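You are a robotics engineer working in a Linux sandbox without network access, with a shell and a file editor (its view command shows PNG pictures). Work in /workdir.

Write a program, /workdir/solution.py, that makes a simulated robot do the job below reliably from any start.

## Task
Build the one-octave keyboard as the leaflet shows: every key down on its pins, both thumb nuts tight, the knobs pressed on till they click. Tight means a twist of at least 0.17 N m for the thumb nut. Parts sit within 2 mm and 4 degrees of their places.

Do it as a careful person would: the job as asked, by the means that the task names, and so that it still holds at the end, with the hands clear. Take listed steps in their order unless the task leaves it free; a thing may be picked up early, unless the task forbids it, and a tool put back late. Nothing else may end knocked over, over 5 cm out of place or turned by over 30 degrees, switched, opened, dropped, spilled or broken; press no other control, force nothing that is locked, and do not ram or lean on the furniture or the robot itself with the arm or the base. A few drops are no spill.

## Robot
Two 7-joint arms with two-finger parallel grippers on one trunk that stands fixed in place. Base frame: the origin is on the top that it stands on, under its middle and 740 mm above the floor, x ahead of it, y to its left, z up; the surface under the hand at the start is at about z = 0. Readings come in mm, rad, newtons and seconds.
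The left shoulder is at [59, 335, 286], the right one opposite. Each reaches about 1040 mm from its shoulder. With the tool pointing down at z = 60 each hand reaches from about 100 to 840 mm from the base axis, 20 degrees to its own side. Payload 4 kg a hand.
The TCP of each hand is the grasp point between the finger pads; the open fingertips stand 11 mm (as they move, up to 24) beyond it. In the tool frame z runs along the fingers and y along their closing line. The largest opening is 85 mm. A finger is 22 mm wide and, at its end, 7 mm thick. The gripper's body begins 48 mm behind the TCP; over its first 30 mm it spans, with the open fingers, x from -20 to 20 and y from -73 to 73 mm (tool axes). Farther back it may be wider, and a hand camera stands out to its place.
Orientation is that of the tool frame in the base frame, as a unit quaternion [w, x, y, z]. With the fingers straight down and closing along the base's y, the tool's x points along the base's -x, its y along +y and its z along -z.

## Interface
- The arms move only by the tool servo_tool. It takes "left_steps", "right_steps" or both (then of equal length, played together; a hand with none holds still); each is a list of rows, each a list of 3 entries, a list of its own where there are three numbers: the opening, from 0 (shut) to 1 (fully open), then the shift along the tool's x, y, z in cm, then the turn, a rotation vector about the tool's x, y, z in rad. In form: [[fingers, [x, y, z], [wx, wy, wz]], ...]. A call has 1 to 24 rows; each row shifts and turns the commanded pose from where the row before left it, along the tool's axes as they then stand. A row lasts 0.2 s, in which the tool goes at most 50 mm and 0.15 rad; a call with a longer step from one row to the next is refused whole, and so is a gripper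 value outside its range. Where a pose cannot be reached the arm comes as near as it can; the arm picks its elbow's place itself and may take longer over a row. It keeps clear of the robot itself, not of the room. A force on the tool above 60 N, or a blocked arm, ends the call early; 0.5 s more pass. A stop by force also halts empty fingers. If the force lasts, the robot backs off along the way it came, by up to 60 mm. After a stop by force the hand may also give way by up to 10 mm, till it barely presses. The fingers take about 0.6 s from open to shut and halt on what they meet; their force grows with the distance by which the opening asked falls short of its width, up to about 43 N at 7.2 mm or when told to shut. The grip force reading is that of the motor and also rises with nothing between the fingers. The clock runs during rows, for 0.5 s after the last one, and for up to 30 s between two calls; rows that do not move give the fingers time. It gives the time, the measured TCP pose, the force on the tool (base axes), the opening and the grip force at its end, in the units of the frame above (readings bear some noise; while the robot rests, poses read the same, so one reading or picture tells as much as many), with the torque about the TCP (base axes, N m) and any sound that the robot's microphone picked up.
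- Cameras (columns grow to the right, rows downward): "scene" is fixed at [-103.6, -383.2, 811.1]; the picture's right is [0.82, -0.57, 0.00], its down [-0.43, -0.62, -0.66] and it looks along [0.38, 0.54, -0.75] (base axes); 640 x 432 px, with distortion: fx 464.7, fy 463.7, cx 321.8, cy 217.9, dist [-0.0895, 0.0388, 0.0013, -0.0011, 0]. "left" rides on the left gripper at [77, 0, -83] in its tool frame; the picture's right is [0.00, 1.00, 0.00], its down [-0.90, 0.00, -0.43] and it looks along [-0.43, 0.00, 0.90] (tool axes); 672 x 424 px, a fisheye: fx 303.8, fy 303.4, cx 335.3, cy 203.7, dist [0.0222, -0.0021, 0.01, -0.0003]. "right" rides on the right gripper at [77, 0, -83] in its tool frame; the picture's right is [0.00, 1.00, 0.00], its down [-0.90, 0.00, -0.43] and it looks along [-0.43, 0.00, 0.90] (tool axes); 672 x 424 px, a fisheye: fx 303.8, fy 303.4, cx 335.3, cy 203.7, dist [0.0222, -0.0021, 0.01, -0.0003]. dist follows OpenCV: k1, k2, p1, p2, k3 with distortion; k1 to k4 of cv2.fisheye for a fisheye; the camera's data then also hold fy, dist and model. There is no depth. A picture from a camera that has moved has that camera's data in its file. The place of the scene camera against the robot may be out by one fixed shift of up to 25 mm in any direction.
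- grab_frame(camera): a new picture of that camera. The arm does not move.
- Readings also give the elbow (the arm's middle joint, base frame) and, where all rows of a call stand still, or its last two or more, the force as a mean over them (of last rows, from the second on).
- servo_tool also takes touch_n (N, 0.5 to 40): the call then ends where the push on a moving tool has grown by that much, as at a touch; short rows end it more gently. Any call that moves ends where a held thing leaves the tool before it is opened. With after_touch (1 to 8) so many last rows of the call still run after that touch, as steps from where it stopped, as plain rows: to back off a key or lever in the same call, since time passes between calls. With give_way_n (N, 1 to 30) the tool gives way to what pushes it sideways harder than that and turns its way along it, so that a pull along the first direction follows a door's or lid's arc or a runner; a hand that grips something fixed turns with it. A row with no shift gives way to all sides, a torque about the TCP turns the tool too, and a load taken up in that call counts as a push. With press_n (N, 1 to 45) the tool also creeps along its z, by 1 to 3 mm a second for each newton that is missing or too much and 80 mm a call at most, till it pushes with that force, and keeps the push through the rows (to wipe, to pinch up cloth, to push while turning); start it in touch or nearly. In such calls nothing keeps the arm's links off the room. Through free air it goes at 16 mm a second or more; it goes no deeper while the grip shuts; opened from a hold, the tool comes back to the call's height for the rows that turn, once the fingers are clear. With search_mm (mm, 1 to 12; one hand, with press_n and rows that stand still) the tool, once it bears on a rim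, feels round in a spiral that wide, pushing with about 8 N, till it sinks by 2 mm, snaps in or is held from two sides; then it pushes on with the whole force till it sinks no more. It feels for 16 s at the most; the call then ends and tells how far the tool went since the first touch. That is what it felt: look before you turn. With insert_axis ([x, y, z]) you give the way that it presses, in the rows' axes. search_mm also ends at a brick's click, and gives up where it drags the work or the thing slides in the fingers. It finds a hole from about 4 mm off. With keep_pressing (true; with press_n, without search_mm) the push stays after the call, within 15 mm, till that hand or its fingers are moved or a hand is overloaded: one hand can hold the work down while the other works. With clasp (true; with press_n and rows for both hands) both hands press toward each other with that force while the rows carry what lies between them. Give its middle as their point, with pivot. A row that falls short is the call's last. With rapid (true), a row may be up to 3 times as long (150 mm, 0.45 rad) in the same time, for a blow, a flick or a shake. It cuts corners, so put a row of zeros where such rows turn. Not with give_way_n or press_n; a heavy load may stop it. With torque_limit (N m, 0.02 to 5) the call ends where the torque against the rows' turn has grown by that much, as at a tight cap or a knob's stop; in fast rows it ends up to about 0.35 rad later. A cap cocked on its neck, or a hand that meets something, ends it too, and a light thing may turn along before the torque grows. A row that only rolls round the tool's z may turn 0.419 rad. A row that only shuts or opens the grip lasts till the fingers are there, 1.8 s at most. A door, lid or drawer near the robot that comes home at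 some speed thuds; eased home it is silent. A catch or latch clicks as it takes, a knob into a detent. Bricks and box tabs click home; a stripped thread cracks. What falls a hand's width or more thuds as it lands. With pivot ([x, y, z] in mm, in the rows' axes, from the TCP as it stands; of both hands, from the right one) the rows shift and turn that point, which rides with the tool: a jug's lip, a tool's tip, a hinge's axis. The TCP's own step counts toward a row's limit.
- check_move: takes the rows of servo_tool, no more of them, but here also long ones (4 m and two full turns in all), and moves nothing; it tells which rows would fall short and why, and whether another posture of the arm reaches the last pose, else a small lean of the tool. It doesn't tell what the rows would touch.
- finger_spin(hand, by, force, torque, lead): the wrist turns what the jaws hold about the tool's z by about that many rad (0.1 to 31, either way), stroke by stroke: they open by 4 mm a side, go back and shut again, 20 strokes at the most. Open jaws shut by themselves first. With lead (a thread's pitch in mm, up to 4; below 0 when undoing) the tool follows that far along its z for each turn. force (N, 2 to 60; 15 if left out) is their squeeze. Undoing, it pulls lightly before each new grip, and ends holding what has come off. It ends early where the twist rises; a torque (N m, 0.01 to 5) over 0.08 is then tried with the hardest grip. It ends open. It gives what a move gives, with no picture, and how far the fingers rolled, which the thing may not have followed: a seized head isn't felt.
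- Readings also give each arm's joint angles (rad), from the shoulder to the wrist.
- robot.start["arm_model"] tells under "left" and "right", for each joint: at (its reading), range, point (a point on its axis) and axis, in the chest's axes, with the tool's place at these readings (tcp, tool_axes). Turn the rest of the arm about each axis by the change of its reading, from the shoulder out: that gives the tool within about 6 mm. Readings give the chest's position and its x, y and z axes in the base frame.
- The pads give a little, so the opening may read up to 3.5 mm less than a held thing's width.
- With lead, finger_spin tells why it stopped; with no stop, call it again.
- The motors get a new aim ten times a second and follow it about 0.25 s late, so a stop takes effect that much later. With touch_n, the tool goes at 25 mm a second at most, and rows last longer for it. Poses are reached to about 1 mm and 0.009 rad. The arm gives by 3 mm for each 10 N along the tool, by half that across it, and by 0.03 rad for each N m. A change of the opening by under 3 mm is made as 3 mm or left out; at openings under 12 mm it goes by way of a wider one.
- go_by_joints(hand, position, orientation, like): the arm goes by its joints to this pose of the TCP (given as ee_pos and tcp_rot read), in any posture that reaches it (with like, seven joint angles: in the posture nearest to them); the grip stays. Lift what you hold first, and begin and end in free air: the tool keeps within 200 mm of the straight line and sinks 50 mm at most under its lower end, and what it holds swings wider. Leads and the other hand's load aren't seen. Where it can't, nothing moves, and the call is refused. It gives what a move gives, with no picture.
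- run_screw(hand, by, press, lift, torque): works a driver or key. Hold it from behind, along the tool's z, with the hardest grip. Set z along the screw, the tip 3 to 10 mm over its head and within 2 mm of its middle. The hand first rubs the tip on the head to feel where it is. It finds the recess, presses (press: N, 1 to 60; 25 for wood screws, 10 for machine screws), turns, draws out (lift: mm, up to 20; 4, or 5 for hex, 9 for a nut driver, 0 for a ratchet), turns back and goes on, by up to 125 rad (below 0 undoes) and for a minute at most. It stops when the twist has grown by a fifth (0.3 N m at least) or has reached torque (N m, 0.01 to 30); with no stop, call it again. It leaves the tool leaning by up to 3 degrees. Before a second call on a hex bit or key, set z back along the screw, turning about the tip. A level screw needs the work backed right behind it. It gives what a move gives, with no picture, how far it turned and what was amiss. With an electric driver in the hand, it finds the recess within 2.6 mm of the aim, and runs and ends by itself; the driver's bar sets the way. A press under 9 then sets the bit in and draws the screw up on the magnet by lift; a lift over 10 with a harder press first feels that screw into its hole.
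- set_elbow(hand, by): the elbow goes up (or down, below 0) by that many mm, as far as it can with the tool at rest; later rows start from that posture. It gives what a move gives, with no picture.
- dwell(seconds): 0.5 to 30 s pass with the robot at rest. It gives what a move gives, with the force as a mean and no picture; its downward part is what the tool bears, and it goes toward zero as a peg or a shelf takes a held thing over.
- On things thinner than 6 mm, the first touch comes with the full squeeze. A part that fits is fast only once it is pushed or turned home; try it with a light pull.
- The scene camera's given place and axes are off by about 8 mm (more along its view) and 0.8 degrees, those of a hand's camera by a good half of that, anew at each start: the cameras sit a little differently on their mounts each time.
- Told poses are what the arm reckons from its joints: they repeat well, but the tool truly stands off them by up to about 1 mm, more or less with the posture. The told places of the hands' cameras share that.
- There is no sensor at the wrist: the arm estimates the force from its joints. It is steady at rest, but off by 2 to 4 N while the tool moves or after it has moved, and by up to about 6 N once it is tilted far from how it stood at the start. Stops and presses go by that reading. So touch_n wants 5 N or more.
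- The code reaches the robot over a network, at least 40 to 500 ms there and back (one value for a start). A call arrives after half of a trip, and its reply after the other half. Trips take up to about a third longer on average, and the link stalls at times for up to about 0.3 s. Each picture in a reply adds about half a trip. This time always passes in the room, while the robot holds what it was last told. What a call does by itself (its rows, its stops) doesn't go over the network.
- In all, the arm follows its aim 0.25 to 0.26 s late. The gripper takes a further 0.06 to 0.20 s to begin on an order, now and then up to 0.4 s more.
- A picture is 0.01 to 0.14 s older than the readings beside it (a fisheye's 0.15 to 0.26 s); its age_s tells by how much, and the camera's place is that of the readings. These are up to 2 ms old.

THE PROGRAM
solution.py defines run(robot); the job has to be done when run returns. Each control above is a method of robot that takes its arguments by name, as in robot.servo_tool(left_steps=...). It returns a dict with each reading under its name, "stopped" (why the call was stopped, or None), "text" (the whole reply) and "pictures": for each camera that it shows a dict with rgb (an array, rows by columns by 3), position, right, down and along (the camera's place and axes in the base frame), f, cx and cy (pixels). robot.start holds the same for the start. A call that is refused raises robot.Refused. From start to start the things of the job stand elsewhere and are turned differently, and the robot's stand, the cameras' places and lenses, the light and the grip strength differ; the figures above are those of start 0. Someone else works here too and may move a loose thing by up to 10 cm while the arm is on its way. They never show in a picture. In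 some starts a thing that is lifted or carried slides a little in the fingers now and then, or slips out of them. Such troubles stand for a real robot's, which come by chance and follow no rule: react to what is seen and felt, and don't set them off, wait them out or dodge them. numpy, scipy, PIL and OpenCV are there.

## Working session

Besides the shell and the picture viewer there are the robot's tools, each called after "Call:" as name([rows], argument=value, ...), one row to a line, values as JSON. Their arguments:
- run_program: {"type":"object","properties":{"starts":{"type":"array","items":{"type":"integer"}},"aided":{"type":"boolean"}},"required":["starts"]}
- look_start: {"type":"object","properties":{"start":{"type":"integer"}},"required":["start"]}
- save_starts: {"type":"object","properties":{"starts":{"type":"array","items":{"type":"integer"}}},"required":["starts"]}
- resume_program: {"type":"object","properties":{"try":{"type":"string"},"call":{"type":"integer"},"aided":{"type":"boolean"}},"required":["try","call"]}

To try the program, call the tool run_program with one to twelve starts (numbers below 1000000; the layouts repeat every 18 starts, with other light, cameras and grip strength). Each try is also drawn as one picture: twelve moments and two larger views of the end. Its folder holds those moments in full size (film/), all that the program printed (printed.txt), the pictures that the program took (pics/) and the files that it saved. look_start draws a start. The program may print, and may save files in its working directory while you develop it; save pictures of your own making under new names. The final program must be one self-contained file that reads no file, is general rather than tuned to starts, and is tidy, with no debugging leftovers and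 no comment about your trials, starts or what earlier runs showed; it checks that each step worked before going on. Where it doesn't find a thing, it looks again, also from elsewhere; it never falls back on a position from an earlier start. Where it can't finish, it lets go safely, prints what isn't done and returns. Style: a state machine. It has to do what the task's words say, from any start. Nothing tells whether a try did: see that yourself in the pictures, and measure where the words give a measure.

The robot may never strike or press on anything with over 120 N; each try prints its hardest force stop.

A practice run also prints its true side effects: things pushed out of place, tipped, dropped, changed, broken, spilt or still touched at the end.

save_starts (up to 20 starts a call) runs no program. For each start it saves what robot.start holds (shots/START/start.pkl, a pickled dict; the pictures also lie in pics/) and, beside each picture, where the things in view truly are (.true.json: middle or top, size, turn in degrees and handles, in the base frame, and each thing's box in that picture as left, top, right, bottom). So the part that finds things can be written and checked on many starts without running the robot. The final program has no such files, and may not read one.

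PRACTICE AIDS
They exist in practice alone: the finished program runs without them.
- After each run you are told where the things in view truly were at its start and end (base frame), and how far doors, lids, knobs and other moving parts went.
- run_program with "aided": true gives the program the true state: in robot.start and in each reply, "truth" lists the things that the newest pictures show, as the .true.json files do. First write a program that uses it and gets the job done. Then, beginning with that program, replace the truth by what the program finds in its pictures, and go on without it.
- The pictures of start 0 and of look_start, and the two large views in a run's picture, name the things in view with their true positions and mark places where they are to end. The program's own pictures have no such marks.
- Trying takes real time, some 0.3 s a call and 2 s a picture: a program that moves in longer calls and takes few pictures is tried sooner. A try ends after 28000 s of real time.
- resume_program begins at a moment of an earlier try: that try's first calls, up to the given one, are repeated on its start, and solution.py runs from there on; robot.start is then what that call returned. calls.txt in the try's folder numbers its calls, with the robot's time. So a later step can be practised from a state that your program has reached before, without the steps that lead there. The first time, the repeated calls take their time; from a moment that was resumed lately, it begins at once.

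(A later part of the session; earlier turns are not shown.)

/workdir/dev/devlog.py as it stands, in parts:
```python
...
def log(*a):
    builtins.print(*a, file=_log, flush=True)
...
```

Call:
run_program(starts=[108,109,110,111,112,113,114,115,116], aided=true)

```text
start 108: the program ran to its end; ended at 55 s after 52 calls; force stops 0; side effects: none; picture: runs/008_start108/film.png
truly, at the start (base frame, mm): keyboard case middle [330.0, 80.0, 30.0], turned -90.0 degrees; white piano key middle [313.0, -132.0, 8.0], turned -95.0 degrees; white piano key middle [148.0, 150.0, 8.0], turned 83.0 degrees; white piano key middle [252.0, 407.0, 8.0], turned -103.0 degrees; white piano key middle [340.0, -255.0, 8.0], turned -88.0 degrees; white piano key middle [191.0, -133.0, 8.0], turned 8.0 degrees; white piano key middle [268.0, 335.0, 8.0], turned -95.0 degrees; white piano key middle [337.0, -195.0, 8.0], turned -87.0 degrees; white piano key middle [197.0, 259.0, 8.0], turned -117.0 degrees; black piano key middle [539.0, 406.0, 14.0], turned 96.0 degrees; black piano key middle [347.0, 256.0, 14.0], turned -118.0 degrees; black piano key middle [473.0, 219.0, 14.0], turned -109.0 degrees; black piano key middle [451.0, 325.0, 14.0], turned -102.0 degrees; black piano key middle [397.0, 460.0, 14.0], turned -166.0 degrees; top panel middle [468.0, 55.0, 16.0], turned -94.0 degrees; thumb nut middle [436.0, -260.0, 7.0], turned 3.0 degrees
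truly, at the end (base frame, mm): keyboard case middle [330.0, 80.0, 30.0], turned -90.0 degrees; white piano key middle [313.0, -132.0, 8.0], turned -95.0 degrees; white piano key middle [148.0, 150.0, 8.0], turned 83.0 degrees; white piano key middle [252.0, 407.0, 8.0], turned -103.0 degrees; white piano key middle [340.0, -255.0, 8.0], turned -88.0 degrees; white piano key middle [191.0, -133.0, 8.0], turned 8.0 degrees; white piano key middle [268.0, 335.0, 8.0], turned -95.0 degrees; white piano key middle [337.0, -195.0, 8.0], turned -87.0 degrees; white piano key middle [197.0, 259.0, 8.0], turned -117.0 degrees; black piano key middle [539.0, 406.0, 14.0], turned 96.0 degrees; black piano key middle [347.0, 256.0, 14.0], turned -118.0 degrees; black piano key middle [473.0, 219.0, 14.0], turned -109.0 degrees; black piano key middle [451.0, 325.0, 14.0], turned -102.0 degrees; black piano key middle [397.0, 460.0, 14.0], turned -166.0 degrees; top panel middle [468.0, 55.0, 16.0], turned -94.0 degrees; thumb nut middle [436.0, -260.0, 7.0], turned 3.0 degrees

start 109: the program ran to its end; ended at 66 s after 52 calls; force stops 0; side effects: none; picture: runs/008_start109/film.png
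truly, at the start (base frame, mm): keyboard case middle [330.0, 80.0, 30.0], turned -90.0 degrees; white piano key middle [388.0, -84.0, 8.0], turned 116.0 degrees; white piano key middle [160.0, 211.0, 8.0], turned 92.0 degrees; white piano key middle [158.0, 400.0, 8.0], turned -97.0 degrees; white piano key middle [269.0, -238.0, 8.0], turned -94.0 degrees; white piano key middle [148.0, -6.0, 8.0], turned -71.0 degrees; white piano key middle [317.0, 351.0, 8.0], turned -84.0 degrees; white piano key middle [180.0, -158.0, 8.0], turned -92.0 degrees; white piano key middle [232.0, 270.0, 8.0], turned -83.0 degrees; black piano key middle [591.0, 360.0, 14.0], turned -106.0 degrees; black piano key middle [448.0, 253.0, 14.0], turned 76.0 degrees; black piano key middle [579.0, 430.0, 14.0], turned 63.0 degrees; black piano key middle [400.0, 449.0, 14.0], turned -151.0 degrees; black piano key middle [475.0, 352.0, 14.0], turned -157.0 degrees; top panel middle [487.0, 82.0, 16.0], turned -91.0 degrees; thumb nut middle [593.0, -214.0, 7.0], turned 10.0 degrees
truly, at the end (base frame, mm): keyboard case middle [330.0, 80.0, 30.0], turned -90.0 degrees; white piano key middle [388.0, -84.0, 8.0], turned 116.0 degrees; white piano key middle [160.0, 211.0, 8.0], turned 92.0 degrees; white piano key middle [158.0, 400.0, 8.0], turned -97.0 degrees; white piano key middle [269.0, -238.0, 8.0], turned -94.0 degrees; white piano key middle [148.0, -6.0, 8.0], turned -71.0 degrees; white piano key middle [317.0, 351.0, 8.0], turned -84.0 degrees; white piano key middle [180.0, -158.0, 8.0], turned -92.0 degrees; white piano key middle [232.0, 270.0, 8.0], turned -83.0 degrees; black piano key middle [591.0, 360.0, 14.0], turned -106.0 degrees; black piano key middle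 [448.0, 253.0, 14.0], turned 76.0 degrees; black piano key middle [579.0, 430.0, 14.0], turned 63.0 degrees; black piano key middle [400.0, 449.0, 14.0], turned -151.0 degrees; black piano key middle [475.0, 352.0, 14.0], turned -157.0 degrees; top panel middle [487.0, 82.0, 16.0], turned -91.0 degrees; thumb nut middle [593.0, -214.0, 7.0], turned 10.0 degrees

start 110: the program ran to its end; ended at 62 s after 53 calls; force stops 0; side effects: none; picture: runs/008_start110/film.png
truly, at the start (base frame, mm): keyboard case middle [212.0, -410.0, 30.0], turned 94.0 degrees; white piano key middle [378.0, -482.0, 8.0], turned -164.0 degrees; white piano key middle [311.0, -250.0, 8.0], turned -74.0 degrees; white piano key middle [144.0, -161.0, 8.0], turned 120.0 degrees; white piano key middle [332.0, -718.0, 8.0], turned -113.0 degrees; white piano key middle [303.0, -592.0, 8.0], turned -89.0 degrees; white piano key middle [304.0, -189.0, 8.0], turned -91.0 degrees; white piano key middle [143.0, -683.0, 8.0], turned 175.0 degrees; white piano key middle [375.0, -60.0, 8.0], turned -5.0 degrees; black piano key middle [374.0, -347.0, 14.0], turned -69.0 degrees; black piano key middle [448.0, -234.0, 14.0], turned -80.0 degrees; black piano key middle [439.0, -151.0, 14.0], turned -86.0 degrees; black piano key middle [501.0, -43.0, 14.0], turned -170.0 degrees; black piano key middle [451.0, -117.0, 14.0], turned -93.0 degrees; top panel middle [482.0, -406.0, 16.0], turned -92.0 degrees; thumb nut middle [610.0, -719.0, 7.0], turned 116.0 degrees
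truly, at the end (base frame, mm): keyboard case middle [212.0, -410.0, 30.0], turned 94.0 degrees; white piano key middle [378.0, -482.0, 8.0], turned -164.0 degrees; white piano key middle [311.0, -250.0, 8.0], turned -74.0 degrees; white piano key middle [144.0, -161.0, 8.0], turned 120.0 degrees; white piano key middle [332.0, -718.0, 8.0], turned -113.0 degrees; white piano key middle [303.0, -592.0, 8.0], turned -89.0 degrees; white piano key middle [304.0, -189.0, 8.0], turned -91.0 degrees; white piano key middle [143.0, -683.0, 8.0], turned 175.0 degrees; white piano key middle [375.0, -60.0, 8.0], turned -5.0 degrees; black piano key middle [374.0, -347.0, 14.0], turned -69.0 degrees; black piano key middle [448.0, -234.0, 14.0], turned -80.0 degrees; black piano key middle [439.0, -151.0, 14.0], turned -86.0 degrees; black piano key middle [501.0, -43.0, 14.0], turned -170.0 degrees; black piano key middle [451.0, -117.0, 14.0], turned -93.0 degrees; top panel middle [482.0, -406.0, 16.0], turned -92.0 degrees; thumb nut middle [610.0, -719.0, 7.0], turned 116.0 degrees

start 111: the program ran to its end; ended at 88 s after 58 calls; force stops 0; side effects: none; picture: runs/008_start111/film.png
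truly, at the start (base frame, mm): keyboard case middle [213.0, 114.0, 30.0], turned 5.0 degrees; white piano key middle [322.0, -126.0, 8.0], turned -94.0 degrees; white piano key middle [184.0, 351.0, 8.0], turned 162.0 degrees; white piano key middle [440.0, 463.0, 8.0], turned 54.0 degrees; white piano key middle [133.0, -221.0, 8.0], turned -110.0 degrees; white piano key middle [300.0, -13.0, 8.0], turned -89.0 degrees; white piano key middle [299.0, 305.0, 8.0], turned -94.0 degrees; white piano key middle [323.0, -205.0, 8.0], turned -67.0 degrees; white piano key middle [369.0, 255.0, 8.0], turned -85.0 degrees; black piano key middle [384.0, 62.0, 14.0], turned 3.0 degrees; black piano key middle [289.0, 397.0, 14.0], turned 120.0 degrees; black piano key middle [479.0, 245.0, 14.0], turned -37.0 degrees; black piano key middle [427.0, 322.0, 14.0], turned -102.0 degrees; black piano key middle [489.0, 389.0, 14.0], turned -92.0 degrees; top panel middle [480.0, 80.0, 16.0], turned -90.0 degrees; thumb nut middle [437.0, -321.0, 7.0], turned 46.0 degrees
truly, at the end (base frame, mm): keyboard case middle [213.0, 114.0, 30.0], turned 5.0 degrees; white piano key middle [322.0, -126.0, 8.0], turned -94.0 degrees; white piano key middle [184.0, 351.0, 8.0], turned 162.0 degrees; white piano key middle [133.0, -221.0, 8.0], turned -110.0 degrees; white piano key middle [300.0, -13.0, 8.0], turned -89.0 degrees; white piano key middle [299.0, 305.0, 8.0], turned -94.0 degrees; white piano key middle [323.0, -205.0, 8.0], turned -67.0 degrees; white piano key middle [369.0, 255.0, 8.0], turned -85.0 degrees; black piano key middle [384.0, 62.0, 14.0], turned 3.0 degrees; black piano key middle [289.0, 397.0, 14.0], turned 120.0 degrees; black piano key middle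 [427.0, 322.0, 14.0], turned -102.0 degrees; top panel middle [480.0, 80.0, 16.0], turned -90.0 degrees; thumb nut middle [437.0, -321.0, 7.0], turned 46.0 degrees; thumb nut middle [418.0, -113.0, 7.0], turned 6.0 degrees; orange knob middle [203.0, -141.0, 9.0], turned -67.0 degrees; orange knob middle [492.0, -113.0, 9.0], turned 113.0 degrees

start 112: the program ran to its end; ended at 64 s after 52 calls; force stops 0; side effects: none; picture: runs/008_start112/film.png
truly, at the start (base frame, mm): keyboard case middle [332.0, -23.0, 30.0], turned -87.0 degrees; white piano key middle [337.0, -192.0, 8.0], turned -80.0 degrees; white piano key middle [271.0, 123.0, 8.0], turned 91.0 degrees; white piano key middle [306.0, 289.0, 8.0], turned -90.0 degrees; white piano key middle [231.0, -333.0, 8.0], turned -82.0 degrees; white piano key middle [169.0, 45.0, 8.0], turned -171.0 degrees; white piano key middle [313.0, 235.0, 8.0], turned -90.0 degrees; white piano key middle [320.0, -272.0, 8.0], turned -79.0 degrees; white piano key middle [247.0, 183.0, 8.0], turned -86.0 degrees; black piano key middle [555.0, 267.0, 14.0], turned 100.0 degrees; black piano key middle [470.0, 219.0, 14.0], turned -76.0 degrees; black piano key middle [135.0, 231.0, 14.0], turned -35.0 degrees; black piano key middle [488.0, 341.0, 14.0], turned 130.0 degrees; black piano key middle [383.0, 364.0, 14.0], turned -18.0 degrees; top panel middle [478.0, -7.0, 16.0], turned -86.0 degrees; thumb nut middle [472.0, -357.0, 7.0], turned 71.0 degrees
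truly, at the end (base frame, mm): keyboard case middle [332.0, -23.0, 30.0], turned -87.0 degrees; white piano key middle [337.0, -192.0, 8.0], turned -80.0 degrees; white piano key middle [271.0, 123.0, 8.0], turned 91.0 degrees; white piano key middle [306.0, 289.0, 8.0], turned -90.0 degrees; white piano key middle [231.0, -333.0, 8.0], turned -82.0 degrees; white piano key middle [169.0, 45.0, 8.0], turned -171.0 degrees; white piano key middle [313.0, 235.0, 8.0], turned -90.0 degrees; white piano key middle [320.0, -272.0, 8.0], turned -79.0 degrees; white piano key middle [247.0, 183.0, 8.0], turned -86.0 degrees; black piano key middle [555.0, 267.0, 14.0], turned 100.0 degrees; black piano key middle [470.0, 219.0, 14.0], turned -76.0 degrees; black piano key middle [135.0, 231.0, 14.0], turned -35.0 degrees; black piano key middle [488.0, 341.0, 14.0], turned 130.0 degrees; black piano key middle [383.0, 364.0, 14.0], turned -18.0 degrees; top panel middle [478.0, -7.0, 16.0], turned -86.0 degrees; thumb nut middle [472.0, -357.0, 7.0], turned 71.0 degrees

start 113: the program ran to its end; ended at 62 s after 52 calls; force stops 0; side effects: none; picture: runs/008_start113/film.png
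truly, at the start (base frame, mm): keyboard case middle [342.0, -24.0, 30.0], turned -86.0 degrees; white piano key middle [325.0, -224.0, 8.0], turned -89.0 degrees; white piano key middle [312.0, 141.0, 8.0], turned -89.0 degrees; white piano key middle [234.0, 295.0, 8.0], turned 108.0 degrees; white piano key middle [225.0, -348.0, 8.0], turned -100.0 degrees; white piano key middle [327.0, -179.0, 8.0], turned -89.0 degrees; white piano key middle [150.0, 72.0, 8.0], turned -160.0 degrees; white piano key middle [196.0, -289.0, 8.0], turned -85.0 degrees; white piano key middle [285.0, 207.0, 8.0], turned -92.0 degrees; black piano key middle [459.0, 123.0, 14.0], turned -93.0 degrees; black piano key middle [432.0, 200.0, 14.0], turned -87.0 degrees; black piano key middle [477.0, 238.0, 14.0], turned 88.0 degrees; black piano key middle [626.0, 289.0, 14.0], turned 131.0 degrees; black piano key middle [399.0, 315.0, 14.0], turned -112.0 degrees; top panel middle [487.0, -22.0, 16.0], turned -90.0 degrees; thumb nut middle [428.0, -181.0, 7.0], turned -42.0 degrees
truly, at the end (base frame, mm): keyboard case middle [342.0, -24.0, 30.0], turned -86.0 degrees; white piano key middle [325.0, -224.0, 8.0], turned -89.0 degrees; white piano key middle [312.0, 141.0, 8.0], turned -89.0 degrees; white piano key middle [234.0, 295.0, 8.0], turned 108.0 degrees; white piano key middle [225.0, -348.0, 8.0], turned -100.0 degrees; white piano key middle [327.0, -179.0, 8.0], turned -89.0 degrees; white piano key middle [150.0, 72.0, 8.0], turned -160.0 degrees; white piano key middle [196.0, -289.0, 8.0], turned -85.0 degrees; white piano key middle [285.0, 207.0, 8.0], turned -92.0 degrees; black piano key middle [459.0, 123.0, 14.0], turned -93.0 degrees; black piano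 key middle [432.0, 200.0, 14.0], turned -87.0 degrees; black piano key middle [477.0, 238.0, 14.0], turned 88.0 degrees; black piano key middle [626.0, 289.0, 14.0], turned 131.0 degrees; black piano key middle [399.0, 315.0, 14.0], turned -112.0 degrees; top panel middle [487.0, -22.0, 16.0], turned -90.0 degrees; thumb nut middle [428.0, -181.0, 7.0], turned -42.0 degrees

start 114: the program ran to its end; ended at 58 s after 52 calls; force stops 0; side effects: none; picture: runs/008_start114/film.png
truly, at the start (base frame, mm): keyboard case middle [329.0, -26.0, 30.0], turned -86.0 degrees; white piano key middle [294.0, -220.0, 8.0], turned -86.0 degrees; white piano key middle [316.0, 130.0, 8.0], turned -98.0 degrees; white piano key middle [292.0, 304.0, 8.0], turned -114.0 degrees; white piano key middle [246.0, -341.0, 8.0], turned -93.0 degrees; white piano key middle [331.0, -176.0, 8.0], turned -90.0 degrees; white piano key middle [294.0, 234.0, 8.0], turned -86.0 degrees; white piano key middle [305.0, -293.0, 8.0], turned -88.0 degrees; white piano key middle [309.0, 179.0, 8.0], turned -90.0 degrees; black piano key middle [573.0, 303.0, 14.0], turned -150.0 degrees; black piano key middle [447.0, 169.0, 14.0], turned -103.0 degrees; black piano key middle [400.0, 247.0, 14.0], turned -9.0 degrees; black piano key middle [468.0, 366.0, 14.0], turned 57.0 degrees; black piano key middle [461.0, 260.0, 14.0], turned 39.0 degrees; top panel middle [476.0, -9.0, 16.0], turned -86.0 degrees; thumb nut middle [433.0, -341.0, 7.0], turned -57.0 degrees
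truly, at the end (base frame, mm): keyboard case middle [329.0, -26.0, 30.0], turned -86.0 degrees; white piano key middle [294.0, -220.0, 8.0], turned -86.0 degrees; white piano key middle [316.0, 130.0, 8.0], turned -98.0 degrees; white piano key middle [292.0, 304.0, 8.0], turned -114.0 degrees; white piano key middle [246.0, -341.0, 8.0], turned -93.0 degrees; white piano key middle [331.0, -176.0, 8.0], turned -90.0 degrees; white piano key middle [294.0, 234.0, 8.0], turned -86.0 degrees; white piano key middle [305.0, -293.0, 8.0], turned -88.0 degrees; white piano key middle [309.0, 179.0, 8.0], turned -90.0 degrees; black piano key middle [573.0, 303.0, 14.0], turned -150.0 degrees; black piano key middle [447.0, 169.0, 14.0], turned -103.0 degrees; black piano key middle [400.0, 247.0, 14.0], turned -9.0 degrees; black piano key middle [468.0, 366.0, 14.0], turned 57.0 degrees; black piano key middle [461.0, 260.0, 14.0], turned 39.0 degrees; top panel middle [476.0, -9.0, 16.0], turned -86.0 degrees; thumb nut middle [433.0, -341.0, 7.0], turned -57.0 degrees

start 115: the program ran to its end; ended at 59 s after 52 calls; force stops 0; side effects: none; picture: runs/008_start115/film.png
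truly, at the start (base frame, mm): keyboard case middle [338.0, 33.0, 30.0], turned -93.0 degrees; white piano key middle [402.0, -184.0, 8.0], turned 94.0 degrees; white piano key middle [318.0, 219.0, 8.0], turned -97.0 degrees; white piano key middle [308.0, 371.0, 8.0], turned -102.0 degrees; white piano key middle [380.0, -296.0, 8.0], turned -81.0 degrees; white piano key middle [172.0, -6.0, 8.0], turned 178.0 degrees; white piano key middle [324.0, 285.0, 8.0], turned -86.0 degrees; white piano key middle [300.0, -234.0, 8.0], turned 90.0 degrees; white piano key middle [152.0, 139.0, 8.0], turned 20.0 degrees; black piano key middle [567.0, 311.0, 14.0], turned -32.0 degrees; black piano key middle [443.0, 220.0, 14.0], turned -121.0 degrees; black piano key middle [441.0, 399.0, 14.0], turned -173.0 degrees; black piano key middle [464.0, 311.0, 14.0], turned -102.0 degrees; black piano key middle [514.0, 391.0, 14.0], turned -2.0 degrees; top panel middle [480.0, 30.0, 16.0], turned -90.0 degrees; thumb nut middle [301.0, -143.0, 7.0], turned -60.0 degrees
truly, at the end (base frame, mm): keyboard case middle [338.0, 33.0, 30.0], turned -93.0 degrees; white piano key middle [402.0, -184.0, 8.0], turned 94.0 degrees; white piano key middle [318.0, 219.0, 8.0], turned -97.0 degrees; white piano key middle [308.0, 371.0, 8.0], turned -102.0 degrees; white piano key middle [380.0, -296.0, 8.0], turned -81.0 degrees; white piano key middle [172.0, -6.0, 8.0], turned 178.0 degrees; white piano key middle [324.0, 285.0, 8.0], turned -86.0 degrees; white piano key middle [300.0, -234.0, 8.0], turned 90.0 degrees; white piano key middle [152.0, 139.0, 8.0], turned 20.0 degrees; black piano key middle [567.0, 311.0, 14.0], turned -32.0 degrees; black piano key middle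 [443.0, 220.0, 14.0], turned -121.0 degrees; black piano key middle [441.0, 399.0, 14.0], turned -173.0 degrees; black piano key middle [464.0, 311.0, 14.0], turned -102.0 degrees; black piano key middle [514.0, 391.0, 14.0], turned -2.0 degrees; top panel middle [480.0, 30.0, 16.0], turned -90.0 degrees; thumb nut middle [301.0, -143.0, 7.0], turned -60.0 degrees

start 116: the program ran to its end; ended at 70 s after 52 calls; force stops 0; side effects: none; picture: runs/008_start116/film.png
truly, at the start (base frame, mm): keyboard case middle [281.0, -41.0, 30.0], turned -93.0 degrees; white piano key middle [385.0, -342.0, 8.0], turned 180.0 degrees; white piano key middle [203.0, 110.0, 8.0], turned -89.0 degrees; white piano key middle [298.0, 318.0, 8.0], turned -92.0 degrees; white piano key middle [64.0, -129.0, 8.0], turned 172.0 degrees; white piano key middle [134.0, 18.0, 8.0], turned -23.0 degrees; white piano key middle [262.0, 259.0, 8.0], turned -90.0 degrees; white piano key middle [194.0, -287.0, 8.0], turned -90.0 degrees; white piano key middle [275.0, 164.0, 8.0], turned -90.0 degrees; black piano key middle [371.0, 384.0, 14.0], turned -65.0 degrees; black piano key middle [427.0, 193.0, 14.0], turned 80.0 degrees; black piano key middle [502.0, 249.0, 14.0], turned -17.0 degrees; black piano key middle [54.0, 141.0, 14.0], turned -28.0 degrees; black piano key middle [424.0, 270.0, 14.0], turned 69.0 degrees; top panel middle [439.0, 26.0, 16.0], turned -91.0 degrees; thumb nut middle [212.0, -202.0, 7.0], turned -51.0 degrees
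truly, at the end (base frame, mm): keyboard case middle [281.0, -41.0, 30.0], turned -93.0 degrees; white piano key middle [385.0, -342.0, 8.0], turned 180.0 degrees; white piano key middle [203.0, 110.0, 8.0], turned -89.0 degrees; white piano key middle [298.0, 318.0, 8.0], turned -92.0 degrees; white piano key middle [64.0, -129.0, 8.0], turned 172.0 degrees; white piano key middle [134.0, 18.0, 8.0], turned -23.0 degrees; white piano key middle [262.0, 259.0, 8.0], turned -90.0 degrees; white piano key middle [194.0, -287.0, 8.0], turned -90.0 degrees; white piano key middle [275.0, 164.0, 8.0], turned -90.0 degrees; black piano key middle [371.0, 384.0, 14.0], turned -65.0 degrees; black piano key middle [427.0, 193.0, 14.0], turned 80.0 degrees; black piano key middle [502.0, 249.0, 14.0], turned -17.0 degrees; black piano key middle [54.0, 141.0, 14.0], turned -28.0 degrees; black piano key middle [424.0, 270.0, 14.0], turned 69.0 degrees; top panel middle [439.0, 26.0, 16.0], turned -91.0 degrees; thumb nut middle [212.0, -202.0, 7.0], turned -51.0 degrees
```

```bash
cd /workdir; grep -h "check\|no way\|REFUSED\|stopped\|out of reach" runs/008_start*/log.txt | cut -c1-250 | head -20
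```

```text
#25 check left hand would fall short: row 12 (row 12: the arm would meet the other arm; short by 5.0 mm and 0.14 rad; no clear posture reaches the last pose from here; it does with the tool turned by [-0.244, 0.087, 0.0] rad about the base axes)
#26 check left hand would fall short: row 9, 10, 11, 12, 13, 14, 15, 16, 17, 18, 19, 20, 21, 22, 23, 24 (row 9: the arm would meet the other arm; short by 2.0 mm and 0.157 rad; no clear posture reaches the last pose from here; it does with the tool t
no way to [ 170.51 -359.69  147.  ]
#8 check left hand would fall short: row 2, 3, 4, 5, 6 (row 2: joint 1 at its end (1 is at the shoulder); short by 37.0 mm and 0.087 rad; another posture of the arm reaches the last pose)
```

Call:
run_program(starts=[117,118,119,120,121,122,123,124,125], aided=true)

```text
start 117: the program ran to its end; ended at 86 s after 55 calls; force stops 0; side effects: none; picture: runs/009_start117/film.png
truly, at the start (base frame, mm): keyboard case middle [275.0, -19.0, 30.0], turned -10.0 degrees; white piano key middle [207.0, -237.0, 8.0], turned -88.0 degrees; white piano key middle [266.0, 130.0, 8.0], turned -102.0 degrees; white piano key middle [486.0, 268.0, 8.0], turned -170.0 degrees; white piano key middle [302.0, -345.0, 8.0], turned -99.0 degrees; white piano key middle [266.0, -180.0, 8.0], turned -90.0 degrees; white piano key middle [420.0, 386.0, 8.0], turned 75.0 degrees; white piano key middle [282.0, -289.0, 8.0], turned -89.0 degrees; white piano key middle [309.0, 187.0, 8.0], turned -90.0 degrees; black piano key middle [435.0, 144.0, 14.0], turned -90.0 degrees; black piano key middle [448.0, 179.0, 14.0], turned -90.0 degrees; black piano key middle [422.0, 249.0, 14.0], turned -163.0 degrees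; black piano key middle [154.0, 155.0, 14.0], turned 136.0 degrees; black piano key middle [283.0, 246.0, 14.0], turned -121.0 degrees; top panel middle [459.0, -60.0, 16.0], turned -92.0 degrees; thumb nut middle [531.0, -308.0, 7.0], turned 89.0 degrees
truly, at the end (base frame, mm): keyboard case middle [275.0, -19.0, 30.0], turned -10.0 degrees; white piano key middle [207.0, -237.0, 8.0], turned -88.0 degrees; white piano key middle [266.0, 130.0, 8.0], turned -102.0 degrees; white piano key middle [486.0, 268.0, 8.0], turned -170.0 degrees; white piano key middle [302.0, -345.0, 8.0], turned -99.0 degrees; white piano key middle [266.0, -180.0, 8.0], turned -90.0 degrees; white piano key middle [420.0, 386.0, 8.0], turned 75.0 degrees; white piano key middle [282.0, -289.0, 8.0], turned -89.0 degrees; white piano key middle [309.0, 187.0, 8.0], turned -90.0 degrees; black piano key middle [435.0, 144.0, 14.0], turned -90.0 degrees; black piano key middle [448.0, 179.0, 14.0], turned -90.0 degrees; black piano key middle [422.0, 249.0, 14.0], turned -163.0 degrees; black piano key middle [154.0, 155.0, 14.0], turned 136.0 degrees; black piano key middle [283.0, 246.0, 14.0], turned -121.0 degrees; top panel middle [459.0, -60.0, 16.0], turned -92.0 degrees; thumb nut middle [531.0, -308.0, 7.0], turned 89.0 degrees

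start 118: the program ran to its end; ended at 64 s after 52 calls; force stops 0; side effects: none; picture: runs/009_start118/film.png
truly, at the start (base frame, mm): keyboard case middle [337.0, -19.0, 30.0], turned -93.0 degrees; white piano key middle [127.0, -141.0, 8.0], turned 76.0 degrees; white piano key middle [302.0, 133.0, 8.0], turned -94.0 degrees; white piano key middle [423.0, 354.0, 8.0], turned -82.0 degrees; white piano key middle [284.0, -226.0, 8.0], turned -101.0 degrees; white piano key middle [340.0, -171.0, 8.0], turned -90.0 degrees; white piano key middle [280.0, 293.0, 8.0], turned -58.0 degrees; white piano key middle [401.0, -304.0, 8.0], turned -70.0 degrees; white piano key middle [144.0, 67.0, 8.0], turned -23.0 degrees; black piano key middle [474.0, 124.0, 14.0], turned -83.0 degrees; black piano key middle [464.0, 180.0, 14.0], turned 127.0 degrees; black piano key middle [423.0, 272.0, 14.0], turned -120.0 degrees; black piano key middle [332.0, 197.0, 14.0], turned 72.0 degrees; black piano key middle [555.0, 307.0, 14.0], turned 55.0 degrees; top panel middle [480.0, -20.0, 16.0], turned -90.0 degrees; thumb nut middle [501.0, -342.0, 7.0], turned 10.0 degrees
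truly, at the end (base frame, mm): keyboard case middle [337.0, -19.0, 30.0], turned -93.0 degrees; white piano key middle [127.0, -141.0, 8.0], turned 76.0 degrees; white piano key middle [302.0, 133.0, 8.0], turned -94.0 degrees; white piano key middle [423.0, 354.0, 8.0], turned -82.0 degrees; white piano key middle [284.0, -226.0, 8.0], turned -101.0 degrees; white piano key middle [340.0, -171.0, 8.0], turned -90.0 degrees; white piano key middle [280.0, 293.0, 8.0], turned -58.0 degrees; white piano key middle [401.0, -304.0, 8.0], turned -70.0 degrees; white piano key middle [144.0, 67.0, 8.0], turned -23.0 degrees; black piano key middle [474.0, 124.0, 14.0], turned -83.0 degrees; black piano key middle [464.0, 180.0, 14.0], turned 127.0 degrees; black piano key middle [423.0, 272.0, 14.0], turned -120.0 degrees; black piano key middle [332.0, 197.0, 14.0], turned 72.0 degrees; black piano key middle [555.0, 307.0, 14.0], turned 55.0 degrees; top panel middle [480.0, -20.0, 16.0], turned -90.0 degrees; thumb nut middle [501.0, -342.0, 7.0], turned 10.0 degrees

start 119: the program ran to its end; ended at 80 s after 54 calls; force stops 0; side effects: none; picture: runs/009_start119/film.png
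truly, at the start (base frame, mm): keyboard case middle [254.0, -57.0, 30.0], turned -1.0 degrees; white piano key middle [326.0, -221.0, 8.0], turned -96.0 degrees; white piano key middle [307.0, 130.0, 8.0], turned -89.0 degrees; white piano key middle [198.0, 244.0, 8.0], turned 88.0 degrees; white piano key middle [312.0, -342.0, 8.0], turned -99.0 degrees; white piano key middle [308.0, -176.0, 8.0], turned -90.0 degrees; white piano key middle [384.0, 289.0, 8.0], turned 93.0 degrees; white piano key middle [356.0, -281.0, 8.0], turned -96.0 degrees; white piano key middle [309.0, 187.0, 8.0], turned -90.0 degrees; black piano key middle [469.0, 175.0, 14.0], turned -94.0 degrees; black piano key middle [183.0, 112.0, 14.0], turned 42.0 degrees; black piano key middle [341.0, 237.0, 14.0], turned -72.0 degrees; black piano key middle [588.0, 228.0, 14.0], turned 43.0 degrees; black piano key middle [416.0, 82.0, 14.0], turned -17.0 degrees; top panel middle [480.0, -20.0, 16.0], turned -90.0 degrees; thumb nut middle [285.0, 67.0, 7.0], turned 45.0 degrees
truly, at the end (base frame, mm): keyboard case middle [254.0, -57.0, 30.0], turned -1.0 degrees; white piano key middle [326.0, -221.0, 8.0], turned -96.0 degrees; white piano key middle [307.0, 130.0, 8.0], turned -89.0 degrees; white piano key middle [198.0, 244.0, 8.0], turned 88.0 degrees; white piano key middle [312.0, -342.0, 8.0], turned -99.0 degrees; white piano key middle [308.0, -176.0, 8.0], turned -90.0 degrees; white piano key middle [384.0, 289.0, 8.0], turned 93.0 degrees; white piano key middle [356.0, -281.0, 8.0], turned -96.0 degrees; white piano key middle [309.0, 187.0, 8.0], turned -90.0 degrees; black piano key middle [469.0, 175.0, 14.0], turned -94.0 degrees; black piano key middle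 [183.0, 112.0, 14.0], turned 42.0 degrees; black piano key middle [341.0, 237.0, 14.0], turned -72.0 degrees; black piano key middle [588.0, 228.0, 14.0], turned 43.0 degrees; black piano key middle [416.0, 82.0, 14.0], turned -17.0 degrees; top panel middle [480.0, -20.0, 16.0], turned -90.0 degrees; thumb nut middle [285.0, 67.0, 7.0], turned 45.0 degrees

start 120: the program ran to its end; ended at 56 s after 52 calls; force stops 0; side effects: none; picture: runs/009_start120/film.png
truly, at the start (base frame, mm): keyboard case middle [280.0, 30.0, 30.0], turned -90.0 degrees; white piano key middle [197.0, -188.0, 8.0], turned -89.0 degrees; white piano key middle [306.0, 174.0, 8.0], turned -88.0 degrees; white piano key middle [199.0, 359.0, 8.0], turned -72.0 degrees; white piano key middle [332.0, -274.0, 8.0], turned -85.0 degrees; white piano key middle [228.0, -129.0, 8.0], turned -83.0 degrees; white piano key middle [255.0, 285.0, 8.0], turned -91.0 degrees; white piano key middle [254.0, -228.0, 8.0], turned -89.0 degrees; white piano key middle [269.0, 217.0, 8.0], turned -87.0 degrees; black piano key middle [131.0, 188.0, 14.0], turned -2.0 degrees; black piano key middle [430.0, 196.0, 14.0], turned -97.0 degrees; black piano key middle [436.0, 359.0, 14.0], turned -51.0 degrees; black piano key middle [504.0, 285.0, 14.0], turned -111.0 degrees; black piano key middle [341.0, 376.0, 14.0], turned 39.0 degrees; top panel middle [438.0, 51.0, 16.0], turned -92.0 degrees; thumb nut middle [350.0, -207.0, 7.0], turned 4.0 degrees
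truly, at the end (base frame, mm): keyboard case middle [280.0, 30.0, 30.0], turned -90.0 degrees; white piano key middle [197.0, -188.0, 8.0], turned -89.0 degrees; white piano key middle [306.0, 174.0, 8.0], turned -88.0 degrees; white piano key middle [199.0, 359.0, 8.0], turned -72.0 degrees; white piano key middle [332.0, -274.0, 8.0], turned -85.0 degrees; white piano key middle [228.0, -129.0, 8.0], turned -83.0 degrees; white piano key middle [255.0, 285.0, 8.0], turned -91.0 degrees; white piano key middle [254.0, -228.0, 8.0], turned -89.0 degrees; white piano key middle [269.0, 217.0, 8.0], turned -87.0 degrees; black piano key middle [131.0, 188.0, 14.0], turned -2.0 degrees; black piano key middle [430.0, 196.0, 14.0], turned -97.0 degrees; black piano key middle [436.0, 359.0, 14.0], turned -51.0 degrees; black piano key middle [504.0, 285.0, 14.0], turned -111.0 degrees; black piano key middle [341.0, 376.0, 14.0], turned 39.0 degrees; top panel middle [438.0, 51.0, 16.0], turned -92.0 degrees; thumb nut middle [350.0, -207.0, 7.0], turned 4.0 degrees

start 121: the program ran to its end; ended at 66 s after 52 calls; force stops 0; side effects: none; picture: runs/009_start121/film.png
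truly, at the start (base frame, mm): keyboard case middle [309.0, -19.0, 30.0], turned 96.0 degrees; white piano key middle [456.0, -240.0, 8.0], turned 174.0 degrees; white piano key middle [321.0, 132.0, 8.0], turned -85.0 degrees; white piano key middle [349.0, 299.0, 8.0], turned 84.0 degrees; white piano key middle [329.0, -353.0, 8.0], turned -92.0 degrees; white piano key middle [301.0, -173.0, 8.0], turned -94.0 degrees; white piano key middle [320.0, 249.0, 8.0], turned -90.0 degrees; white piano key middle [286.0, -279.0, 8.0], turned -89.0 degrees; white piano key middle [84.0, 109.0, 8.0], turned 131.0 degrees; black piano key middle [422.0, 369.0, 14.0], turned 67.0 degrees; black piano key middle [567.0, 267.0, 14.0], turned -35.0 degrees; black piano key middle [381.0, 188.0, 14.0], turned -115.0 degrees; black piano key middle [459.0, 246.0, 14.0], turned -72.0 degrees; black piano key middle [506.0, 361.0, 14.0], turned -162.0 degrees; top panel middle [480.0, -20.0, 16.0], turned -90.0 degrees; thumb nut middle [303.0, -230.0, 7.0], turned 144.0 degrees
truly, at the end (base frame, mm): keyboard case middle [309.0, -19.0, 30.0], turned 96.0 degrees; white piano key middle [456.0, -240.0, 8.0], turned 174.0 degrees; white piano key middle [321.0, 132.0, 8.0], turned -85.0 degrees; white piano key middle [349.0, 299.0, 8.0], turned 84.0 degrees; white piano key middle [329.0, -353.0, 8.0], turned -92.0 degrees; white piano key middle [301.0, -173.0, 8.0], turned -94.0 degrees; white piano key middle [320.0, 249.0, 8.0], turned -90.0 degrees; white piano key middle [286.0, -279.0, 8.0], turned -89.0 degrees; white piano key middle [84.0, 109.0, 8.0], turned 131.0 degrees; black piano key middle [422.0, 369.0, 14.0], turned 67.0 degrees; black piano key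 middle [567.0, 267.0, 14.0], turned -35.0 degrees; black piano key middle [381.0, 188.0, 14.0], turned -115.0 degrees; black piano key middle [459.0, 246.0, 14.0], turned -72.0 degrees; black piano key middle [506.0, 361.0, 14.0], turned -162.0 degrees; top panel middle [480.0, -20.0, 16.0], turned -90.0 degrees; thumb nut middle [303.0, -230.0, 7.0], turned 144.0 degrees

start 122: the program ran to its end; ended at 57 s after 52 calls; force stops 0; side effects: none; picture: runs/009_start122/film.png
truly, at the start (base frame, mm): keyboard case middle [294.0, -29.0, 30.0], turned -92.0 degrees; white piano key middle [340.0, -225.0, 8.0], turned -95.0 degrees; white piano key middle [207.0, 126.0, 8.0], turned -95.0 degrees; white piano key middle [329.0, 327.0, 8.0], turned -80.0 degrees; white piano key middle [338.0, -335.0, 8.0], turned 106.0 degrees; white piano key middle [326.0, -174.0, 8.0], turned -94.0 degrees; white piano key middle [271.0, 246.0, 8.0], turned -72.0 degrees; white piano key middle [315.0, -273.0, 8.0], turned -94.0 degrees; white piano key middle [317.0, 179.0, 8.0], turned -86.0 degrees; black piano key middle [460.0, 119.0, 14.0], turned -119.0 degrees; black piano key middle [435.0, 200.0, 14.0], turned 54.0 degrees; black piano key middle [559.0, 288.0, 14.0], turned -34.0 degrees; black piano key middle [495.0, 296.0, 14.0], turned 7.0 degrees; black piano key middle [424.0, 293.0, 14.0], turned -5.0 degrees; top panel middle [447.0, -57.0, 16.0], turned -90.0 degrees; thumb nut middle [452.0, -341.0, 7.0], turned -121.0 degrees
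truly, at the end (base frame, mm): keyboard case middle [294.0, -29.0, 30.0], turned -92.0 degrees; white piano key middle [340.0, -225.0, 8.0], turned -95.0 degrees; white piano key middle [207.0, 126.0, 8.0], turned -95.0 degrees; white piano key middle [329.0, 327.0, 8.0], turned -80.0 degrees; white piano key middle [338.0, -335.0, 8.0], turned 106.0 degrees; white piano key middle [326.0, -174.0, 8.0], turned -94.0 degrees; white piano key middle [271.0, 246.0, 8.0], turned -72.0 degrees; white piano key middle [315.0, -273.0, 8.0], turned -94.0 degrees; white piano key middle [317.0, 179.0, 8.0], turned -86.0 degrees; black piano key middle [460.0, 119.0, 14.0], turned -119.0 degrees; black piano key middle [435.0, 200.0, 14.0], turned 54.0 degrees; black piano key middle [559.0, 288.0, 14.0], turned -34.0 degrees; black piano key middle [495.0, 296.0, 14.0], turned 7.0 degrees; black piano key middle [424.0, 293.0, 14.0], turned -5.0 degrees; top panel middle [447.0, -57.0, 16.0], turned -90.0 degrees; thumb nut middle [452.0, -341.0, 7.0], turned -121.0 degrees

start 123: the program ran to its end; ended at 59 s after 52 calls; force stops 0; side effects: none; picture: runs/009_start123/film.png
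truly, at the start (base frame, mm): keyboard case middle [343.0, -12.0, 30.0], turned -89.0 degrees; white piano key middle [640.0, -283.0, 8.0], turned 62.0 degrees; white piano key middle [282.0, 134.0, 8.0], turned -91.0 degrees; white piano key middle [235.0, 281.0, 8.0], turned -89.0 degrees; white piano key middle [346.0, -341.0, 8.0], turned -105.0 degrees; white piano key middle [91.0, -159.0, 8.0], turned -45.0 degrees; white piano key middle [311.0, 233.0, 8.0], turned -97.0 degrees; white piano key middle [328.0, -272.0, 8.0], turned -90.0 degrees; white piano key middle [325.0, 178.0, 8.0], turned -91.0 degrees; black piano key middle [479.0, 151.0, 14.0], turned -8.0 degrees; black piano key middle [550.0, 290.0, 14.0], turned 12.0 degrees; black piano key middle [456.0, 236.0, 14.0], turned -63.0 degrees; black piano key middle [457.0, 336.0, 14.0], turned -69.0 degrees; black piano key middle [370.0, 337.0, 14.0], turned -8.0 degrees; top panel middle [480.0, -20.0, 16.0], turned -90.0 degrees; thumb nut middle [435.0, -252.0, 7.0], turned 124.0 degrees
truly, at the end (base frame, mm): keyboard case middle [343.0, -12.0, 30.0], turned -89.0 degrees; white piano key middle [282.0, 134.0, 8.0], turned -91.0 degrees; white piano key middle [235.0, 281.0, 8.0], turned -89.0 degrees; white piano key middle [346.0, -341.0, 8.0], turned -105.0 degrees; white piano key middle [91.0, -159.0, 8.0], turned -45.0 degrees; white piano key middle [311.0, 233.0, 8.0], turned -97.0 degrees; white piano key middle [328.0, -272.0, 8.0], turned -90.0 degrees; white piano key middle [325.0, 178.0, 8.0], turned -91.0 degrees; black piano key middle [479.0, 151.0, 14.0], turned -8.0 degrees; black piano key middle [550.0, 290.0, 14.0], turned 12.0 degrees; black piano key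 middle [456.0, 236.0, 14.0], turned -63.0 degrees; black piano key middle [457.0, 336.0, 14.0], turned -69.0 degrees; black piano key middle [370.0, 337.0, 14.0], turned -8.0 degrees; top panel middle [480.0, -20.0, 16.0], turned -90.0 degrees; thumb nut middle [435.0, -252.0, 7.0], turned 124.0 degrees; thumb nut middle [469.0, -177.0, 7.0], turned -72.0 degrees

start 124: the program ran to its end; ended at 66 s after 52 calls; force stops 0; side effects: none; picture: runs/009_start124/film.png
truly, at the start (base frame, mm): keyboard case middle [318.0, -31.0, 30.0], turned -88.0 degrees; white piano key middle [289.0, -218.0, 8.0], turned -92.0 degrees; white piano key middle [290.0, 137.0, 8.0], turned -87.0 degrees; white piano key middle [434.0, 294.0, 8.0], turned -171.0 degrees; white piano key middle [307.0, -351.0, 8.0], turned -96.0 degrees; white piano key middle [308.0, -176.0, 8.0], turned -90.0 degrees; white piano key middle [332.0, 241.0, 8.0], turned -80.0 degrees; white piano key middle [296.0, -288.0, 8.0], turned -89.0 degrees; white piano key middle [333.0, 186.0, 8.0], turned -89.0 degrees; black piano key middle [419.0, -240.0, 14.0], turned -10.0 degrees; black piano key middle [247.0, 306.0, 14.0], turned -85.0 degrees; black piano key middle [513.0, 258.0, 14.0], turned -115.0 degrees; black piano key middle [609.0, 305.0, 14.0], turned 142.0 degrees; black piano key middle [80.0, 148.0, 14.0], turned 111.0 degrees; top panel middle [483.0, 55.0, 16.0], turned -90.0 degrees; thumb nut middle [563.0, -296.0, 7.0], turned -22.0 degrees
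truly, at the end (base frame, mm): keyboard case middle [318.0, -31.0, 30.0], turned -88.0 degrees; white piano key middle [289.0, -218.0, 8.0], turned -92.0 degrees; white piano key middle [290.0, 137.0, 8.0], turned -87.0 degrees; white piano key middle [434.0, 294.0, 8.0], turned -171.0 degrees; white piano key middle [307.0, -351.0, 8.0], turned -96.0 degrees; white piano key middle [308.0, -176.0, 8.0], turned -90.0 degrees; white piano key middle [332.0, 241.0, 8.0], turned -80.0 degrees; white piano key middle [296.0, -288.0, 8.0], turned -89.0 degrees; white piano key middle [333.0, 186.0, 8.0], turned -89.0 degrees; black piano key middle [419.0, -240.0, 14.0], turned -10.0 degrees; black piano key middle [247.0, 306.0, 14.0], turned -85.0 degrees; black piano key middle [513.0, 258.0, 14.0], turned -115.0 degrees; black piano key middle [609.0, 305.0, 14.0], turned 142.0 degrees; black piano key middle [80.0, 148.0, 14.0], turned 111.0 degrees; top panel middle [483.0, 55.0, 16.0], turned -90.0 degrees; thumb nut middle [503.0, -253.0, 7.0], turned 128.0 degrees

start 125: the program ran to its end; ended at 61 s after 52 calls; force stops 0; side effects: none; picture: runs/009_start125/film.png
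truly, at the start (base frame, mm): keyboard case middle [271.0, -17.0, 30.0], turned -6.0 degrees; white piano key middle [243.0, -234.0, 8.0], turned -87.0 degrees; white piano key middle [216.0, 123.0, 8.0], turned -81.0 degrees; white piano key middle [276.0, 290.0, 8.0], turned -97.0 degrees; white piano key middle [325.0, -324.0, 8.0], turned -88.0 degrees; white piano key middle [211.0, -176.0, 8.0], turned -84.0 degrees; white piano key middle [132.0, 223.0, 8.0], turned 99.0 degrees; white piano key middle [341.0, -281.0, 8.0], turned -89.0 degrees; white piano key middle [321.0, 193.0, 8.0], turned -102.0 degrees; black piano key middle [447.0, 159.0, 14.0], turned -95.0 degrees; black piano key middle [614.0, 250.0, 14.0], turned 177.0 degrees; black piano key middle [516.0, 260.0, 14.0], turned -81.0 degrees; black piano key middle [447.0, 349.0, 14.0], turned -126.0 degrees; black piano key middle [396.0, 263.0, 14.0], turned -114.0 degrees; top panel middle [481.0, -16.0, 16.0], turned -87.0 degrees; thumb nut middle [484.0, -209.0, 7.0], turned 50.0 degrees
truly, at the end (base frame, mm): keyboard case middle [271.0, -17.0, 30.0], turned -6.0 degrees; white piano key middle [243.0, -234.0, 8.0], turned -87.0 degrees; white piano key middle [216.0, 123.0, 8.0], turned -81.0 degrees; white piano key middle [276.0, 290.0, 8.0], turned -97.0 degrees; white piano key middle [325.0, -324.0, 8.0], turned -88.0 degrees; white piano key middle [211.0, -176.0, 8.0], turned -84.0 degrees; white piano key middle [132.0, 223.0, 8.0], turned 99.0 degrees; white piano key middle [341.0, -281.0, 8.0], turned -89.0 degrees; white piano key middle [321.0, 193.0, 8.0], turned -102.0 degrees; black piano key middle [447.0, 159.0, 14.0], turned -95.0 degrees; black piano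 key middle [516.0, 260.0, 14.0], turned -81.0 degrees; black piano key middle [447.0, 349.0, 14.0], turned -126.0 degrees; black piano key middle [396.0, 263.0, 14.0], turned -114.0 degrees; top panel middle [481.0, -16.0, 16.0], turned -87.0 degrees; thumb nut middle [484.0, -209.0, 7.0], turned 50.0 degrees; thumb nut middle [468.0, -257.0, 7.0], turned 168.0 degrees
```

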